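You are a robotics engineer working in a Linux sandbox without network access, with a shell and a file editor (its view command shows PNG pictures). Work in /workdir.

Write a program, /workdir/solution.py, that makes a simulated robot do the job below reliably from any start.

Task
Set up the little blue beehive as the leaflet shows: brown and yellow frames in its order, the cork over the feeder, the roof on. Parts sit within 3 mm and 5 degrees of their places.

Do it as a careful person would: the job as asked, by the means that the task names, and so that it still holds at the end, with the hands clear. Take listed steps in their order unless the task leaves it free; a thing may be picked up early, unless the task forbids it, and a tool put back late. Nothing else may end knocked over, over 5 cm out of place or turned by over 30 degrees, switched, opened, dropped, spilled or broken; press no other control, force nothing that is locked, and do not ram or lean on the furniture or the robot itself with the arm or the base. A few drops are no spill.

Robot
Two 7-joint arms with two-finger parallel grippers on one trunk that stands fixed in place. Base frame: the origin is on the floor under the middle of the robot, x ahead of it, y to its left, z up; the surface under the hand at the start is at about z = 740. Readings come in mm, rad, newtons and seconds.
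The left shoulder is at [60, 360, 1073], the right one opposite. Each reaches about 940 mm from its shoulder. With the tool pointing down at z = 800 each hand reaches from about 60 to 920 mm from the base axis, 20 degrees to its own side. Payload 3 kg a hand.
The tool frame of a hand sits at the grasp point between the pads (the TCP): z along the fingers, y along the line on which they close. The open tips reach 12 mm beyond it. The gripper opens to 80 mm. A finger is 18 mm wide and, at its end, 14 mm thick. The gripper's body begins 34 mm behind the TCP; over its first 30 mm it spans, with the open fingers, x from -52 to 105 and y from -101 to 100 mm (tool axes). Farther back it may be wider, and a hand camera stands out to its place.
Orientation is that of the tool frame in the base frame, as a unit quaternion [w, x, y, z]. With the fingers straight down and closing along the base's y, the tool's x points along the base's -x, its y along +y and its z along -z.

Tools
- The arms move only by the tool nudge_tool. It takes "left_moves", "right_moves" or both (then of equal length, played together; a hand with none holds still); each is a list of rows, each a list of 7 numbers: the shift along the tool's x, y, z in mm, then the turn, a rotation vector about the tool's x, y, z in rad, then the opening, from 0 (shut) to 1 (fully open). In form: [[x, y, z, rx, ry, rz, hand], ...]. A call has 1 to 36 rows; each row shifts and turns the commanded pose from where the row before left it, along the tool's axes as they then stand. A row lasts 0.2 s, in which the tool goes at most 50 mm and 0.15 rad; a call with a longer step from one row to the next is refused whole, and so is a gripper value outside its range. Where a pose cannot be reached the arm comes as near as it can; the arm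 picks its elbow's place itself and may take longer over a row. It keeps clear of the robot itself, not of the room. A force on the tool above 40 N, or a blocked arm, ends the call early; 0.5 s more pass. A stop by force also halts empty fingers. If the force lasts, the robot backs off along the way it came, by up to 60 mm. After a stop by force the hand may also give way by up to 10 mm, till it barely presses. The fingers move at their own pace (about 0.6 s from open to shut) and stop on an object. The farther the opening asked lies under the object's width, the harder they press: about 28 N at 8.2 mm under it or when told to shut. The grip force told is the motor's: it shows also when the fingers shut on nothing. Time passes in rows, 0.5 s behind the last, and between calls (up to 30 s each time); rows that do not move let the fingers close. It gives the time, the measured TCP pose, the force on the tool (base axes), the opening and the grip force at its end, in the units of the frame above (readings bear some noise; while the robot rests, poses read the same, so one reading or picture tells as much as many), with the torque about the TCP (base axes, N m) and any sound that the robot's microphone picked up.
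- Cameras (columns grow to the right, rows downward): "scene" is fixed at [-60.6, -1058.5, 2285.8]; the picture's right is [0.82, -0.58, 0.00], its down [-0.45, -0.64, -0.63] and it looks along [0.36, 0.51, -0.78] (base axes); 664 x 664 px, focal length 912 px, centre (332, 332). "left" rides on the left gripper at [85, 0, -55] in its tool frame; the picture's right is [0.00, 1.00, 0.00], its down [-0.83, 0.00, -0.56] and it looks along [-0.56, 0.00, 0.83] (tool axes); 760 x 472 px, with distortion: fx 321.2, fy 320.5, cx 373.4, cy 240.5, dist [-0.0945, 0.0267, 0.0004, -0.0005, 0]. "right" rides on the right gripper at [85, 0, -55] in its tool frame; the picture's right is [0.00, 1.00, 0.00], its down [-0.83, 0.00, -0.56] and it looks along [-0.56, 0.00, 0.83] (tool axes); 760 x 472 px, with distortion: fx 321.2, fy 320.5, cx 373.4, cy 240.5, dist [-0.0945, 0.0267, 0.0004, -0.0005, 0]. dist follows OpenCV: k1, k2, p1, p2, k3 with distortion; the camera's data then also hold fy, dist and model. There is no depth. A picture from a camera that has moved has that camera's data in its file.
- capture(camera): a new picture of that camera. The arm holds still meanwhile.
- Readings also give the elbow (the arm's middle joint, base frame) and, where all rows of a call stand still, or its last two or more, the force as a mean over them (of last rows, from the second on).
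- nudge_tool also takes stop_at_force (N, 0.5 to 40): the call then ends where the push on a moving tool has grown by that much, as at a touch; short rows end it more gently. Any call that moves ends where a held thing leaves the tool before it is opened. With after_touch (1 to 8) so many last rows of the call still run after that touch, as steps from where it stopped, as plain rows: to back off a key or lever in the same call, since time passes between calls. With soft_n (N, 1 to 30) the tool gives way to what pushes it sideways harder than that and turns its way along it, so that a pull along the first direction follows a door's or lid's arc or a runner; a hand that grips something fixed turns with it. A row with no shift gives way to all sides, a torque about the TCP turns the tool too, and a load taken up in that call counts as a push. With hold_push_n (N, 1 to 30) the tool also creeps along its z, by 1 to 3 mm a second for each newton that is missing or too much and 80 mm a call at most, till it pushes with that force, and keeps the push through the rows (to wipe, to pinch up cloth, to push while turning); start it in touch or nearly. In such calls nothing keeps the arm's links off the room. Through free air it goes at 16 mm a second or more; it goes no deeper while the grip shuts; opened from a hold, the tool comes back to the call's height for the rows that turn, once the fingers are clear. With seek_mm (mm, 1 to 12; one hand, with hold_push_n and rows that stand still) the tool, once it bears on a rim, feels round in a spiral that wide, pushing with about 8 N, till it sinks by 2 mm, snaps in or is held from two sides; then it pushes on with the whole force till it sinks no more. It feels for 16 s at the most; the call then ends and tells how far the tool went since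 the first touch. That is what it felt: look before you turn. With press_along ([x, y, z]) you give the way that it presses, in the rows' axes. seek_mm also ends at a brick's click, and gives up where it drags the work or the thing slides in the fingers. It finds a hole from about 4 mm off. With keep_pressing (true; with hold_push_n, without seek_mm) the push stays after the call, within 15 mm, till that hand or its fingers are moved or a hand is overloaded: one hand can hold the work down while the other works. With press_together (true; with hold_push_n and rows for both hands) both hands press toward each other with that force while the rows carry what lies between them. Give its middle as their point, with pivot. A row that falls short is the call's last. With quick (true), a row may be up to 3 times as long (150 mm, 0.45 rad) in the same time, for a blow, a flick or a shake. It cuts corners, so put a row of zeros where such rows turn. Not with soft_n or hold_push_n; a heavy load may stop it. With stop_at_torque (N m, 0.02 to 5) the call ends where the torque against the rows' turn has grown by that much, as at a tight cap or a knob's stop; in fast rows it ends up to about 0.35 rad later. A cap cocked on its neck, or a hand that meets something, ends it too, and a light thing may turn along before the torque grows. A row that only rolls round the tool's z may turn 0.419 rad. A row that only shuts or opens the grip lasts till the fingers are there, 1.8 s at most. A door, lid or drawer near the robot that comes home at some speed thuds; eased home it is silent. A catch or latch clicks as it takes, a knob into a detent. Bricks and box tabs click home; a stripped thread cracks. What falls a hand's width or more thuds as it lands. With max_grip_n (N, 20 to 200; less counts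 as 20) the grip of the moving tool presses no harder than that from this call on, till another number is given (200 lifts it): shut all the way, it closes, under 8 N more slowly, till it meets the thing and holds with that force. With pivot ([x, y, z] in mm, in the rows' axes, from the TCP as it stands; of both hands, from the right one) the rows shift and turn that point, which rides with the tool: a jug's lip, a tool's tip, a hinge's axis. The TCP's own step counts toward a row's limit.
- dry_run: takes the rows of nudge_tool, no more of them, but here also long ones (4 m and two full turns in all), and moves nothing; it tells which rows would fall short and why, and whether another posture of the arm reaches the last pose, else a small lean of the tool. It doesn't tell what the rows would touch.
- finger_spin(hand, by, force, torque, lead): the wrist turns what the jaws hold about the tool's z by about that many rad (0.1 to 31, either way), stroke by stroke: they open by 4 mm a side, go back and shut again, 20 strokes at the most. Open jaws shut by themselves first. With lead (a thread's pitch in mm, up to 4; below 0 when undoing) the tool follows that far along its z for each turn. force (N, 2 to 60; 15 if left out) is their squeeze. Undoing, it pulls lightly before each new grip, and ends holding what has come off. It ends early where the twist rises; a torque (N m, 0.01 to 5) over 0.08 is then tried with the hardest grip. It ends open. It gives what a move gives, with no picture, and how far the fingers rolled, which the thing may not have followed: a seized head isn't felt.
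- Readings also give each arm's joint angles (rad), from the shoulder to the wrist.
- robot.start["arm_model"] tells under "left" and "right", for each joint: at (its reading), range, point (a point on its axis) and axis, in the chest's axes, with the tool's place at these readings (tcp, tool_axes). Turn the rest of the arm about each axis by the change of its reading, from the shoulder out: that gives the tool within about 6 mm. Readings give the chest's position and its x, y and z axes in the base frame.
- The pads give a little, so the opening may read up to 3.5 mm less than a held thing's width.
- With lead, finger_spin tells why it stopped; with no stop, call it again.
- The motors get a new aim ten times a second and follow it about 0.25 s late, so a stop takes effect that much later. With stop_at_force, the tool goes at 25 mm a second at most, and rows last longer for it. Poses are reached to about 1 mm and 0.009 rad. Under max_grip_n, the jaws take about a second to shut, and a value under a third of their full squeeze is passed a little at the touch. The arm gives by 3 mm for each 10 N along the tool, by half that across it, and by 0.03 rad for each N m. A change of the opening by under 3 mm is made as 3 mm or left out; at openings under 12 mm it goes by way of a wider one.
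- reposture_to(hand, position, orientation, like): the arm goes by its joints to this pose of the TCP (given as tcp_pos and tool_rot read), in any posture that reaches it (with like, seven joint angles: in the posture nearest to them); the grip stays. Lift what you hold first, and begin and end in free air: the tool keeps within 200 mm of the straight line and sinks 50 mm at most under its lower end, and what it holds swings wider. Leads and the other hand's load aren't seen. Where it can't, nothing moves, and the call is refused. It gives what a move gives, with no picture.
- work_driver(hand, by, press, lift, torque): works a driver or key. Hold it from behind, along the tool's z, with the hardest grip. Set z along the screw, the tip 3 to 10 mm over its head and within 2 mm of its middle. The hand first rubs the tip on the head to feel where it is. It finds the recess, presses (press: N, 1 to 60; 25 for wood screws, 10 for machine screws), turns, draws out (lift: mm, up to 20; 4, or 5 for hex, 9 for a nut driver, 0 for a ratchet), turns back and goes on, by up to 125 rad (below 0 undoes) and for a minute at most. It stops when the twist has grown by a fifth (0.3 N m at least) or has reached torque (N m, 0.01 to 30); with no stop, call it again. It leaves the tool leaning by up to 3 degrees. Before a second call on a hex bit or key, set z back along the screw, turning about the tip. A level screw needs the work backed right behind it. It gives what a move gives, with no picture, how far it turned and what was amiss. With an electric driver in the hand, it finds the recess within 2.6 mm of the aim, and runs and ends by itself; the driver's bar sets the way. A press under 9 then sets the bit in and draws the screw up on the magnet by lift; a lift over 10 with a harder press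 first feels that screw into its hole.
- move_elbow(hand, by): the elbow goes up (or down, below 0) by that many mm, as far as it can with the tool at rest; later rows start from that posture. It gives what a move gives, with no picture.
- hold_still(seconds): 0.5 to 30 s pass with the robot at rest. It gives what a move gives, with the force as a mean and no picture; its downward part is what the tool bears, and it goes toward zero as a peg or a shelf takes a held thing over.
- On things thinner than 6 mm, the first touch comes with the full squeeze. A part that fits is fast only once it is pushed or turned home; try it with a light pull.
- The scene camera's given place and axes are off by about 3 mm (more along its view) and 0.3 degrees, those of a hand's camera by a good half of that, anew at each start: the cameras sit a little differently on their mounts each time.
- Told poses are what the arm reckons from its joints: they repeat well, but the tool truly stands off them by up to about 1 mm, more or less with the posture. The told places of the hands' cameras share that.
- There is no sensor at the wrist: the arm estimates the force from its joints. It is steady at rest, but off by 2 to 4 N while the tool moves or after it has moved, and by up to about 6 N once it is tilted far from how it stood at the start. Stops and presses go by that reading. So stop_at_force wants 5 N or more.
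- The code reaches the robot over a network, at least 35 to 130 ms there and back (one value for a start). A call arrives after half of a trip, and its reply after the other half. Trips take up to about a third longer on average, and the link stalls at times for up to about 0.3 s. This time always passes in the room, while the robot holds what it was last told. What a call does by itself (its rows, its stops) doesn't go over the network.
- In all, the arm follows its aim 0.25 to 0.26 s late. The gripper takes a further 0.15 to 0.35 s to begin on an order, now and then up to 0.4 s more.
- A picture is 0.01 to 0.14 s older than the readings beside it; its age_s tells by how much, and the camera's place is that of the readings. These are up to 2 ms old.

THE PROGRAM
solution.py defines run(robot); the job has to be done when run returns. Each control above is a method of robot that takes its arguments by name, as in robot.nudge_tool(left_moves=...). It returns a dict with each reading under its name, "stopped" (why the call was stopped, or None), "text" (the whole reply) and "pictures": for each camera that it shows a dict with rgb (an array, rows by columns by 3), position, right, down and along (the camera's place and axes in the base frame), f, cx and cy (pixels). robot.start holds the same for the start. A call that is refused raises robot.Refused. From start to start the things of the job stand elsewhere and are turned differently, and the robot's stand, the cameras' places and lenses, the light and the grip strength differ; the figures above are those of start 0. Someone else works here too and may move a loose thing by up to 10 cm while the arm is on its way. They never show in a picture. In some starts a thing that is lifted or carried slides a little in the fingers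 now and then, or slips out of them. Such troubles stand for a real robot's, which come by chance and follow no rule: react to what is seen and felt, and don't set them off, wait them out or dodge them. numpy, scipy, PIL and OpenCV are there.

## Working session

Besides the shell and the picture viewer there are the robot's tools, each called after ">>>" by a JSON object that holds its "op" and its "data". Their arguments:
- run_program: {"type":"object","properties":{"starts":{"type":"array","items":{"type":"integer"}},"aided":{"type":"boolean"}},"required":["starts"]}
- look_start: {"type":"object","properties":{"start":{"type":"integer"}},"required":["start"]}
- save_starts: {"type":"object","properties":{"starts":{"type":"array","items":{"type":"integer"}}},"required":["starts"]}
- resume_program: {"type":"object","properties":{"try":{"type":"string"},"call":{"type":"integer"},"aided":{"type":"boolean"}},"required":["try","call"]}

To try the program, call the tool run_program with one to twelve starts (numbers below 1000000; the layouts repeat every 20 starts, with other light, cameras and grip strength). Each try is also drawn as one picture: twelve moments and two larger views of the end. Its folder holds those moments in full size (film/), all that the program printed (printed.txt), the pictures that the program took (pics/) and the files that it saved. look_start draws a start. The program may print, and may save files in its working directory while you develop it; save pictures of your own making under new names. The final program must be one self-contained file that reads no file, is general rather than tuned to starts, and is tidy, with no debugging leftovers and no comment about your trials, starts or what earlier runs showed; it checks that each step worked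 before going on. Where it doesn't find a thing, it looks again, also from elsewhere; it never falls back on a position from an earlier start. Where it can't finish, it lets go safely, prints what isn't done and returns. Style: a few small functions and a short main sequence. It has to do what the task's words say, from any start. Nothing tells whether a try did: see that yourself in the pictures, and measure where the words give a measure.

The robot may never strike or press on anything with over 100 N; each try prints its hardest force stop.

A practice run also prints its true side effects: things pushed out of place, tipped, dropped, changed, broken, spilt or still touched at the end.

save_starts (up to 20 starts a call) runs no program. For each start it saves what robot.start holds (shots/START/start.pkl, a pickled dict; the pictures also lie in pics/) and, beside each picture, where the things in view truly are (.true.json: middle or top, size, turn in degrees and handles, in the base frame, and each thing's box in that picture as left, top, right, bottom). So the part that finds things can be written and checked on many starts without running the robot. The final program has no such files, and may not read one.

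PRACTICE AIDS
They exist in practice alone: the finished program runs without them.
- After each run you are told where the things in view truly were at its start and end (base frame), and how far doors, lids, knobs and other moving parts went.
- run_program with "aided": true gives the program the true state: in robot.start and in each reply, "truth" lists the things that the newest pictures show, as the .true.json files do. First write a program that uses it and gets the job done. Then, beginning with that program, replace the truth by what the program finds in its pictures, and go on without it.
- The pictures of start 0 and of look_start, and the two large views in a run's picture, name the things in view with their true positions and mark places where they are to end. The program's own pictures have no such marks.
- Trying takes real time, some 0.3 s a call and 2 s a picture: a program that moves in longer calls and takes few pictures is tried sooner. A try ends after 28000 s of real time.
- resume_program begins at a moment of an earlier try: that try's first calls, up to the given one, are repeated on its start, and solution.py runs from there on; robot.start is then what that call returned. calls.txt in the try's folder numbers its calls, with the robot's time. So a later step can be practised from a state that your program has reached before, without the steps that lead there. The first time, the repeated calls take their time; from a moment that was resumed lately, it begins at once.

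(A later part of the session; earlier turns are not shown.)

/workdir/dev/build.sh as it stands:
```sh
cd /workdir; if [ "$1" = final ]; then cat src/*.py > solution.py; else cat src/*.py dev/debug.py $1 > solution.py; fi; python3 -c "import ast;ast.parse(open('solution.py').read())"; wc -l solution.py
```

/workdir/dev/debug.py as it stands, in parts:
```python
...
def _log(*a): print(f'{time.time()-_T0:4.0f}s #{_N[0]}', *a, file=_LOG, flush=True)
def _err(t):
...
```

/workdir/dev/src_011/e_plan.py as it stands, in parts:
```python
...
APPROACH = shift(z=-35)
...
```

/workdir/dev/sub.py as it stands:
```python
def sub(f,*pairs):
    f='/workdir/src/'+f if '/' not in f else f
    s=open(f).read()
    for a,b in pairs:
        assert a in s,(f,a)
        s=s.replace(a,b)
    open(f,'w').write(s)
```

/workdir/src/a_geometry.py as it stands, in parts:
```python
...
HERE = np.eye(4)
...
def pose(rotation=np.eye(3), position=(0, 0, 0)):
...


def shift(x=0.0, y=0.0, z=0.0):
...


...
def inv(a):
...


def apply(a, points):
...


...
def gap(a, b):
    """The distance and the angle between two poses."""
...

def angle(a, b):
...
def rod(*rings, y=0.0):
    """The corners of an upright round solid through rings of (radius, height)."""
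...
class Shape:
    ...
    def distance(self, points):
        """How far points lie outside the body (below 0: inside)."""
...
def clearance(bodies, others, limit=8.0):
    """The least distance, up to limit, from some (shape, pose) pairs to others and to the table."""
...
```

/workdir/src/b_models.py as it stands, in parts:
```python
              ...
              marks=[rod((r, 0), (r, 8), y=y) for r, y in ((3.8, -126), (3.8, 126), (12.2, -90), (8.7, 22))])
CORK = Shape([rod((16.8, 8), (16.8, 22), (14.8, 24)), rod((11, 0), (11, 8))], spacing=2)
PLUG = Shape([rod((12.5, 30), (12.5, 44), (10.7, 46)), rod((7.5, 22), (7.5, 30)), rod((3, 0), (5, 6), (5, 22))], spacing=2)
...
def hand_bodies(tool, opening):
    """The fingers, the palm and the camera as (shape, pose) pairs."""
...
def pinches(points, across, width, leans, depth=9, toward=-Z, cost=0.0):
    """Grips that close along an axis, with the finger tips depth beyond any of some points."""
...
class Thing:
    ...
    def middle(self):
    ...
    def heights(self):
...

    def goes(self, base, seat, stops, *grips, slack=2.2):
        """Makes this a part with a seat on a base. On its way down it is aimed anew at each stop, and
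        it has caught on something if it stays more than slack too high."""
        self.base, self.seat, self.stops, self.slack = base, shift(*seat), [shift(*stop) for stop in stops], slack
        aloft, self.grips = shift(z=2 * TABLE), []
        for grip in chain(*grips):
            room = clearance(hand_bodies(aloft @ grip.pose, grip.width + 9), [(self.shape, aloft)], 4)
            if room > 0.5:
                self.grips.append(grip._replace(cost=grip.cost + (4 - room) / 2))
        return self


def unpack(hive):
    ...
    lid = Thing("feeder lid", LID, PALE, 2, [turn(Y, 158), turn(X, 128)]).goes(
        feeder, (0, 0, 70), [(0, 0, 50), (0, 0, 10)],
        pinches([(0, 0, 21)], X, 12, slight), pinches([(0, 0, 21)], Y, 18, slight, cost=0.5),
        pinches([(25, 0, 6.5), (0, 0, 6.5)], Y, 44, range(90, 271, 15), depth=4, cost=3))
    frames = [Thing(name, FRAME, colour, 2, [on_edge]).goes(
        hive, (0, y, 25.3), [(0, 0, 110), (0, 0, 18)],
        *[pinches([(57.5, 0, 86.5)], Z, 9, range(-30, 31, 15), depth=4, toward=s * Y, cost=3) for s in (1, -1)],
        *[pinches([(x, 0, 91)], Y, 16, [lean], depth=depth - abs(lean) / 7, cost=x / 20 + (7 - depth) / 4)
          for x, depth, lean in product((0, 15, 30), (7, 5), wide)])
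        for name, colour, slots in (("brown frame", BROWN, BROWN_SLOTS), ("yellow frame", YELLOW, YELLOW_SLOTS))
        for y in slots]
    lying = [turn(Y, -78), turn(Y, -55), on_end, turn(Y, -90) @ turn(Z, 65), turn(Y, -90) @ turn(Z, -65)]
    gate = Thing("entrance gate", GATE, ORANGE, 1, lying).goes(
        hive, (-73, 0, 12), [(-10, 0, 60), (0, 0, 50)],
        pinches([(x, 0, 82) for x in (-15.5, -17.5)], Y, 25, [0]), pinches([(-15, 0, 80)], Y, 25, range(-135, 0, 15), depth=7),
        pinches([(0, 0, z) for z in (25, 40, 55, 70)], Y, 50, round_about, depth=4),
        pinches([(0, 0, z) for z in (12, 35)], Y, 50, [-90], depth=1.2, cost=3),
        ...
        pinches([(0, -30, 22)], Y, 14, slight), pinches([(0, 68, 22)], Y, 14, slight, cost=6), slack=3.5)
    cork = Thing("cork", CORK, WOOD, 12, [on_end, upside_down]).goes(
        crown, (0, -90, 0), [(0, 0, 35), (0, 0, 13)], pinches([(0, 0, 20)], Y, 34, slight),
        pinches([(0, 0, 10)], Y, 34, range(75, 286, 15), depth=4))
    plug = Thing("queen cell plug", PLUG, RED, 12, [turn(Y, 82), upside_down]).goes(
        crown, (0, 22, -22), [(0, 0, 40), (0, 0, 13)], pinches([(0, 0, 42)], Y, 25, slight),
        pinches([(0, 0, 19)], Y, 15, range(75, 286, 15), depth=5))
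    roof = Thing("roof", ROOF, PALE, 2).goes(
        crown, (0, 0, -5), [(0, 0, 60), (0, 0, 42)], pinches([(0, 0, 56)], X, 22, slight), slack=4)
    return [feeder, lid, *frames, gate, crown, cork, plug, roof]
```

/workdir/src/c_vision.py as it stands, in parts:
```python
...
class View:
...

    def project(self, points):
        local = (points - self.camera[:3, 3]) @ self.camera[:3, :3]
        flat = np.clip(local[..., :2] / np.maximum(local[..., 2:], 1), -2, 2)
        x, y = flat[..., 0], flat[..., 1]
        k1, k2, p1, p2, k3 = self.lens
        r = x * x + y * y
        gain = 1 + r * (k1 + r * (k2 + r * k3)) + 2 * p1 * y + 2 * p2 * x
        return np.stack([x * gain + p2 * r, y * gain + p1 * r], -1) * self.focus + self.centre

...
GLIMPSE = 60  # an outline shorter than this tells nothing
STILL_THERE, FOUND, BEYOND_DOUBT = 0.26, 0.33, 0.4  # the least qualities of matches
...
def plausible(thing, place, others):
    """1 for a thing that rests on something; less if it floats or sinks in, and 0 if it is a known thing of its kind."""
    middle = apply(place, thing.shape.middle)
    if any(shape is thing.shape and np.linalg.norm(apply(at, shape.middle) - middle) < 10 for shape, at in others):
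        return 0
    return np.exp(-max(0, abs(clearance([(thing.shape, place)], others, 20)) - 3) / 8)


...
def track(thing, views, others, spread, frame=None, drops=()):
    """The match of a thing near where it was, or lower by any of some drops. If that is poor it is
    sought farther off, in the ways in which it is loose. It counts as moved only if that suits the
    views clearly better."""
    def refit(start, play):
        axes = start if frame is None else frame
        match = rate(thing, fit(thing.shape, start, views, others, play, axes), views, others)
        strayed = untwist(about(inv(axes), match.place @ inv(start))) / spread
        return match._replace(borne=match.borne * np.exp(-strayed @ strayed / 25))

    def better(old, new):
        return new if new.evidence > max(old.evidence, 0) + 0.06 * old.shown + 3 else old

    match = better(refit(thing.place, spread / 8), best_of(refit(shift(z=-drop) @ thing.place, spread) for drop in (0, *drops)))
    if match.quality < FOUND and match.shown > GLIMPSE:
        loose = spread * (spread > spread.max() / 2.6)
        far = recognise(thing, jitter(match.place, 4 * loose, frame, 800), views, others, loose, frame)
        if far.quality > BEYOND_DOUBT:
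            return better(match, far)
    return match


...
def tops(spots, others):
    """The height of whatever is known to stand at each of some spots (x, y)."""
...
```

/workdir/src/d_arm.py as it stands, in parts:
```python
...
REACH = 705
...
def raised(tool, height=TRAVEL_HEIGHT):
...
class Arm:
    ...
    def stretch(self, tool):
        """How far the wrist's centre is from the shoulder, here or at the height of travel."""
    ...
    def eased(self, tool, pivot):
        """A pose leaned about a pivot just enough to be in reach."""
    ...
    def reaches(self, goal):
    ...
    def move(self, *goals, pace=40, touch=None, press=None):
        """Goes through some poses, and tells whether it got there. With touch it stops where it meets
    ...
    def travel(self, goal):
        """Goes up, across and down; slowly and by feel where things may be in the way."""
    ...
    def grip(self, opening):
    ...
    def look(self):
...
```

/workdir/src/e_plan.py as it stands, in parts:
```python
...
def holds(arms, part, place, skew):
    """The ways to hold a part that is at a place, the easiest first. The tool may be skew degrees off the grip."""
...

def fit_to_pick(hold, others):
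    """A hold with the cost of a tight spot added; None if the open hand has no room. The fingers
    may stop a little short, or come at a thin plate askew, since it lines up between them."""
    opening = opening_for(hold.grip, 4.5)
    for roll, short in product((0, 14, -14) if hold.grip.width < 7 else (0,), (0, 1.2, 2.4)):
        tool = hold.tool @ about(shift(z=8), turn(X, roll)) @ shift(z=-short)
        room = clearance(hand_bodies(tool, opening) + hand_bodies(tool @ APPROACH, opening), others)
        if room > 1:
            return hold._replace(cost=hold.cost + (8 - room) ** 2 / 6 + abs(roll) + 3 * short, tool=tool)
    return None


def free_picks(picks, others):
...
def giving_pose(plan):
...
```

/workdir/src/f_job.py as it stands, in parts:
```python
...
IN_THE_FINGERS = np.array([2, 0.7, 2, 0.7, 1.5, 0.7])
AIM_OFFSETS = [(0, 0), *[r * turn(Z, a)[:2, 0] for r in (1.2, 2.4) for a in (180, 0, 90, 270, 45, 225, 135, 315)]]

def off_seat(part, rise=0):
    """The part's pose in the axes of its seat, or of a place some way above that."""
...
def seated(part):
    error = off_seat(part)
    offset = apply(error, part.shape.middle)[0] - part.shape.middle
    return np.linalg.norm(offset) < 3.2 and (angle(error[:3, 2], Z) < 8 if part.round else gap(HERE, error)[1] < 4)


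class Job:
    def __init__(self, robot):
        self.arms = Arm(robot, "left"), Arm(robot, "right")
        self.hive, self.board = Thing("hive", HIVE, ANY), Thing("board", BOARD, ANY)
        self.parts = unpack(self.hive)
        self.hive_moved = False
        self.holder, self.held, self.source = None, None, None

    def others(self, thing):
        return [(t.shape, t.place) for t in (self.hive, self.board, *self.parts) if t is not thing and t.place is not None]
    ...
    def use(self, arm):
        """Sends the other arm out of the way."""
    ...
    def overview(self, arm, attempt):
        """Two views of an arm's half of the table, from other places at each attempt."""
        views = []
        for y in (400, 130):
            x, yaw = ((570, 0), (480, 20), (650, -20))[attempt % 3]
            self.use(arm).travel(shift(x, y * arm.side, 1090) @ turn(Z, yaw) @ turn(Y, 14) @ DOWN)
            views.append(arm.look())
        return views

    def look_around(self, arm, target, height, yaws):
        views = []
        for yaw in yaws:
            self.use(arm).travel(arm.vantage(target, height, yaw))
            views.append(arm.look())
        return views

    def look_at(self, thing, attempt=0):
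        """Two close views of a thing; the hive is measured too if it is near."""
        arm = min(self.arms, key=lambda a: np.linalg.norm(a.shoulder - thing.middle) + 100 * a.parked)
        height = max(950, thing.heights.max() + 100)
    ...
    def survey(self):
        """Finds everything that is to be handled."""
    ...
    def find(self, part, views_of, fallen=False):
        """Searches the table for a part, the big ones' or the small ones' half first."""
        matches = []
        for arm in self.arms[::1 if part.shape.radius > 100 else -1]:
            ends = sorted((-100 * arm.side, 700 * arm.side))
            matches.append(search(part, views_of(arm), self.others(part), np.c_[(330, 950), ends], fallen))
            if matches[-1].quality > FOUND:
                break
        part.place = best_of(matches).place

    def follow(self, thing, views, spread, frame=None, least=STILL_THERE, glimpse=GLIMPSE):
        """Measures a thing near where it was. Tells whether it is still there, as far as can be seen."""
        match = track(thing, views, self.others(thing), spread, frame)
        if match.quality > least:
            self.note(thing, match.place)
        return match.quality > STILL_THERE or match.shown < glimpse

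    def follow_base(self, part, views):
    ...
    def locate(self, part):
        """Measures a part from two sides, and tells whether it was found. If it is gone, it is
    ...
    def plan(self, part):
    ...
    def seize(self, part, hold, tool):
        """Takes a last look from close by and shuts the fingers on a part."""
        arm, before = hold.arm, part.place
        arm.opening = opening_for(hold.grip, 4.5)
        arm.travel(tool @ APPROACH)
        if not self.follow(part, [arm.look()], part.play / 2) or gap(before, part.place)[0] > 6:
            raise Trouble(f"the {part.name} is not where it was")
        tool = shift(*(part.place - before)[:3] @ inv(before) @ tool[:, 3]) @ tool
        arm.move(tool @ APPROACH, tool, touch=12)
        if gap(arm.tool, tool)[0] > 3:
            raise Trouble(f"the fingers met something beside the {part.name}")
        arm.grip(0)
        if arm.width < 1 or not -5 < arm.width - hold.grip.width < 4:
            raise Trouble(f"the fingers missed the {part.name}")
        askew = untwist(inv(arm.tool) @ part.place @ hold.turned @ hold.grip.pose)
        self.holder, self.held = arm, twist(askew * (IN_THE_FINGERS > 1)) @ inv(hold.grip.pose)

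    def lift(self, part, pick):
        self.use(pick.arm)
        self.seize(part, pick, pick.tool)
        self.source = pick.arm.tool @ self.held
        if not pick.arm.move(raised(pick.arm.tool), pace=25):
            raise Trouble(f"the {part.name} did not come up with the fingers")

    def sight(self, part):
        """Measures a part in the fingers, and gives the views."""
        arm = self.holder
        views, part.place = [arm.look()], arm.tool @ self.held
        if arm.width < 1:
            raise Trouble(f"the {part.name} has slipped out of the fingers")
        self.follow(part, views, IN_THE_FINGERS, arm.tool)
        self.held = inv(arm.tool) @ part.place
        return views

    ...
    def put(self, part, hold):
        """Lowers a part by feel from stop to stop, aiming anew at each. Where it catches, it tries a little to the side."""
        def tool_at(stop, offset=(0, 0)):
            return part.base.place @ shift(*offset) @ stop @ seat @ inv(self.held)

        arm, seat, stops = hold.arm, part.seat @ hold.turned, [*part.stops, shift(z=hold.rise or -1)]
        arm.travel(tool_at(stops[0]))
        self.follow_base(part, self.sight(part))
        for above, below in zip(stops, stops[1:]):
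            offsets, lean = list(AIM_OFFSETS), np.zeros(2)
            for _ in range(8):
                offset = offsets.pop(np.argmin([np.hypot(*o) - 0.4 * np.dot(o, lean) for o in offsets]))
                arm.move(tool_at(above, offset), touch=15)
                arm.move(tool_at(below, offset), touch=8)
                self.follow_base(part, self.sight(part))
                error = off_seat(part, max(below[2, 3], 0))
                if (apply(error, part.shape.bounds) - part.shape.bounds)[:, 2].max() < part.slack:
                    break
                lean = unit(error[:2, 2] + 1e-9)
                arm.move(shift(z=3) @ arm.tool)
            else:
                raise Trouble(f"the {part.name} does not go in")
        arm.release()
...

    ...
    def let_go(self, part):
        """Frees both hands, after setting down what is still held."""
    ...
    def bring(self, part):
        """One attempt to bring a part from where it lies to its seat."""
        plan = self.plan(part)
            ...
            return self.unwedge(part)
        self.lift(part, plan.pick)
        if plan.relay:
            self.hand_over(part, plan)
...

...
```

View /tmp/t.jpg

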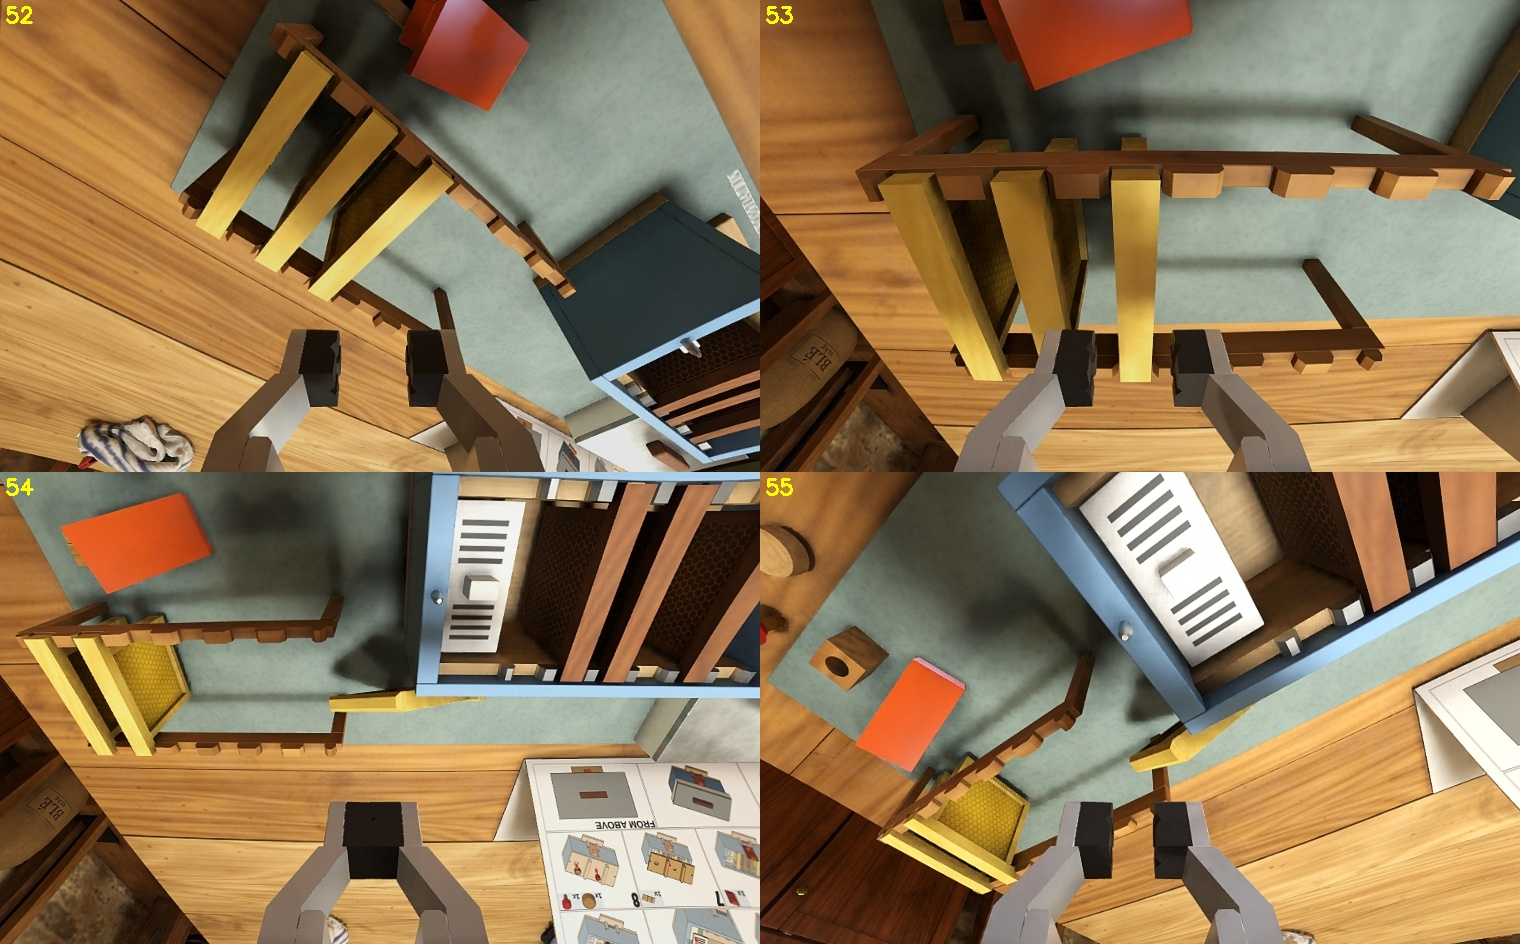

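```bash
cd /workdir/dev; python3 - <<'E'
from sub import sub
sub('b_models.py',
('rod((11, 0), (11, 8))','rod((9.5, 0), (11, 2), (11, 8))'),
('''          for x, depth, lean in product((0, 15, 30), (7, 5), wide)])''','''          for x, depth, lean in product((0, 15, 30), (7, 5), wide)], slack=3.5)'''),
('''        crown, (0, 0, -5), [(0, 0, 60), (0, 0, 42)], pinches([(0, 0, 56)], X, 22, slight), slack=4)''',
 '''        hive, (0, 0, 114), [(0, 0, 60), (0, 0, 42)], pinches([(0, 0, 57)], X, 22, slight), slack=4)'''))
sub('c_vision.py',
('loose = spread * (spread > spread.max() / 2.6)','loose = spread * (spread > 1)'),
('''    def project(self, points):''','''    def keep_changes(self, old):
        """Blanks out the edges wherever the picture is as it was in an older view from the same place."""
        expected = np.clip(self.rgb, *[bound(old.rgb, np.ones((7, 7))) for bound in (cv2.erode, cv2.dilate)])
        changed = abs(np.log((self.rgb + 20) / (expected + 20))).max(-1) > 0.12
        changed = cv2.dilate(cv2.erode(np.float32(changed), np.ones((3, 3))), np.ones((11, 11)))
        self.slopes = [slope * changed[..., None] for slope in self.slopes]
        return self

    def project(self, points):'''),
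('''    return np.exp(-max(0, abs(clearance([(thing.shape, place)], others, 20)) - 3) / 8)''',
 '''    sunk = np.any([shape.distance(apply(inv(at) @ place, thing.shape.wire)) < -2.5 for shape, at in others], axis=0)
    return np.exp(-max(0, abs(clearance([(thing.shape, place)], others, 20)) - 3) / 8 - 5 * sunk.mean())'''))
sub('e_plan.py',
('''def fit_to_pick(hold, others):''','''def fit_to_pick(part, hold, others):'''),
('''        room = clearance(hand_bodies(tool, opening) + hand_bodies(tool @ APPROACH, opening), others)
        if room > 1:''','''        room = clearance(hand_bodies(tool, opening) + hand_bodies(tool @ APPROACH, opening), others)
        if room > 1:'''))
sub('e_plan.py',('def fit_to_pick(part, hold, others):','def fit_to_pick(hold, others):'))
sub('f_job.py',
('''    error = off_seat(part)
    offset = apply(error, part.shape.middle)[0] - part.shape.middle
    return np.linalg.norm(offset) < 3.2 and (angle(error[:3, 2], Z) < 8 if part.round else gap(HERE, error)[1] < 4)''',
'''    error, top = off_seat(part), part.shape.bounds[-1] * Z
    offset = apply(error, top)[0] - top
    straight = angle(error[:3, 2], Z) < 8 if part.round else gap(HERE, error)[1] < 4
    return straight and np.hypot(*offset[:2]) < part.tolerance and -5 < offset[2] < 2.5'''),
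('''        self.holder, self.held, self.source = None, None, None
''','''        self.holder, self.held, self.source = None, None, None
        self.shots, self.shots_before_lift = [], []
'''),
('''            views.append(arm.look())
        return views

    def look_at''','''            views.append(arm.look())
            self.shots = [*self.shots[-3:], (arm, arm.tool, arm.opening, views[-1])]
        return views

    def look_for_changes(self):
        """The last views from before the lift taken anew, showing only what has changed since."""
        views = []
        for arm, tool, arm.opening, old in self.shots_before_lift:
            self.use(arm).travel(tool)
            views.append(arm.look().keep_changes(old))
        return views

    def look_at'''),
('''    def follow(self, thing, views, spread, frame=None, least=STILL_THERE, glimpse=GLIMPSE):''','''    def follow(self, thing, views, spread, frame=None, drops=(), least=STILL_THERE, glimpse=GLIMPSE):'''),
('''self.others(thing), spread, frame)
        if match.quality > least''','''self.others(thing), spread, frame, drops)
        if match.quality > least'''),
('''        if not self.follow(part, [arm.look()], part.play / 2) or gap(before, part.place)[0] > 6:''',
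'''        spread = part.play * (0.5 if self.holder else (0.5, 0.5, 0.12, 0.1, 0.1, 0.5))
        if not self.follow(part, [arm.look()], spread, shift(*part.middle)) or gap(before, part.place)[0] > 6:'''),
('''        if gap(arm.tool, tool)[0] > 3:''','''        if gap(arm.tool, tool)[0] > (3 if arm.reading["stopped"] else 6):'''),
('''        self.use(pick.arm)
        self.seize''','''        self.use(pick.arm)
        self.shots_before_lift = self.shots
        self.seize'''),
('''        self.follow(part, views, IN_THE_FINGERS, arm.tool)''','''        self.follow(part, views, IN_THE_FINGERS, arm.tool, drops=(2, 4, 6))'''),
('''                arm.move(shift(z=3) @ arm.tool)
''','''                arm.move(shift(z=3) @ arm.tool, tool_at(above, offset))
                self.sight(part)
'''),
('''        self.lift(part, plan.pick)
        if plan.relay:''','''        if part.shape.radius > BULKY:
            self.follow_base(part, self.look_around(plan.put.arm, self.hive.middle, 1010, (45, -45)))
        self.lift(part, plan.pick)
        if plan.relay:'''),
('''self.arms[::1 if part.shape.radius > 100 else -1]''','''self.arms[::1 if part.shape.radius > BULKY else -1]'''),
('''AIM_OFFSETS =''','''BULKY = 100  # parts of a greater radius hide the hive from the hand that carries them
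AIM_OFFSETS ='''))
sub('b_models.py',
('''    def goes(self, base, seat, stops, *grips, slack=2.2):
        """Makes this a part with a seat on a base. On its way down it is aimed anew at each stop, and
        it has caught on something if it stays more than slack too high."""
        self.base, self.seat, self.stops, self.slack = base, shift(*seat), [shift(*stop) for stop in stops], slack''',
'''    def goes(self, base, seat, stops, *grips, slack=2.2, tolerance=3.2):
        """Makes this a part with a seat on a base. On its way down it is aimed anew at each stop, and
        it has caught on something if it stays more than slack too high. It may be seen to sit
        tolerance beside its seat."""
        self.base, self.seat, self.stops = base, shift(*seat), [shift(*stop) for stop in stops]
        self.slack, self.tolerance = slack, tolerance'''),
('X, 22, slight), slack=4)','X, 22, slight), slack=4, tolerance=2.2)'))
E
grep -n "self.source" ../src/f_job.py; sed -n '/def holds/,/return sorted/p' ../src/e_plan.py
```

```text
30:        self.holder, self.held, self.source = None, None, None
217:        self.source = pick.arm.tool @ self.held
236:        self.source = None
272:        spot = clear_spot(arm, part, self.board.place, self.others(part)) if self.source is None else self.source
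296:                self.source = None
def holds(arms, part, place, skew):
    """The ways to hold a part that is at a place, the easiest first. The tool may be skew degrees off the grip."""
    ways = []
    for arm, grip, turned in product(arms, part.grips, part.turns):
        ideal = place @ turned @ grip.pose
        if angle(ideal[:3, 2], -Z) < 55:
            tool = arm.eased(ideal, ideal[:3, 3])
            if gap(tool, ideal)[1] < skew + 1 and arm.stretch(tool) < REACH:
                ways.append(Hold(grip.cost + arm.strain(tool) + gap(tool, ideal)[1], arm, grip, turned, tool, 0))
    return sorted(ways, key=lambda way: way.cost)
```

```bash
cd /workdir/dev; python3 - <<'E'
from sub import sub
sub('e_plan.py',
('''    """The ways to hold a part that is at a place, the easiest first. The tool may be skew degrees off the grip."""''',
'''    """The ways to hold a part that is at a place, the easiest first. To get in reach the tool may be
    skew degrees off the grip; it then stays back by what its lower finger dips too much."""'''),
('''            if gap(tool, ideal)[1] < skew + 1 and arm.stretch(tool) < REACH:
''','''            if gap(tool, ideal)[1] < skew + 1 and arm.stretch(tool) < REACH:
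                dip = abs(tool[:3, 1] @ ideal[:3, 2]) * (grip.width / 2 + 18)
                tool = tool @ shift(z=min(0, 4 - dip))
'''))
E
cat > drops.py <<'E'


# ---- development: drop parts on purpose and record views of where they land
def _drop_all(robot):
    job = Job(robot); job.survey()
    rng = np.random.default_rng(int(abs(job.hive.place[1, 3] * 1000)))
    out = []
    for k, part in enumerate(job.parts):
        try:
            chance = (.5, .6, .3, .7, .7, .7, .9, .9, .7, .35, 1, 1, .35)[k]
            if rng.random() > chance:
                if k != 12 and k != 8 and (part.base is job.hive or part.base.fitted) and job.locate(part): job.bring(part)
                continue
            job.look_around(job.arms[1], job.hive.place[:3, 3] + (0, rng.uniform(-90, 90), 70), 970, (-45, 45))
            if not job.locate(part): continue
            picks = [h for h in free_picks(holds(job.arms, part, part.place, 14), job.others(part))[:5] if job.use(h.arm).reaches(h.tool)]
            plan = job.plan(part) if part.base is job.hive or part.base.fitted else None
            if not picks: continue
            pick = plan.pick if plan else picks[0]; arm = pick.arm
            job.lift(part, pick)
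            seat = (job.hive.place @ part.seat)[:3, 3]
            goal = giving_pose(plan) if plan and plan.relay else plan.put.tool if plan else arm.eased(shift(*seat[:2], 1005) @ pose(arm.tool[:3, :3]), np.r_[seat[:2], 1005])
            rows = arm.rows([raised(goal)], 40); n = int(rng.uniform(0, 1.1) * len(rows)); rows = rows[:n + 2]
            arm.opening = min(80, arm.width + 12)
            for r in rows[n:]: r[6] = arm.opening / 80
            rows += arm.rows([arm.tool] * 2, 1)
            arm.reading = robot.nudge_tool(**{arm.name + '_moves': rows})
            part.place = arm.tool @ job.held; job.holder = None; at = part.place
            part.place = shift(z=tops(part.middle[None, :2], job.others(part))[0] - part.heights.min()) @ part.place
            olds = [s[3].n for s in job.shots_before_lift]
            news = [v.n for v in job.look_for_changes()]
            near = [v.n for v in job.look_around(arm, part.middle, max(980, part.heights.max() + 100), (-45, 45))]
            out.append(dict(k=k, olds=olds, news=news, near=near, at=at, guess=part.place)); pickle.dump(out, open('drops.pkl', 'wb'))
            _log('DROPPED', part.name, n, len(rows), apply(at, part.shape.middle)[0], _err(part), news)
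            part.place = None
        except Trouble as e:
            _log('skip', e); job.hive_moved = False
            with suppress(Trouble): job.let_go(part)
            part.place = None
    job.use(None)
_run = _drop_all
E
sh build.sh dev/drops.py
```

```text
1362 solution.py
```

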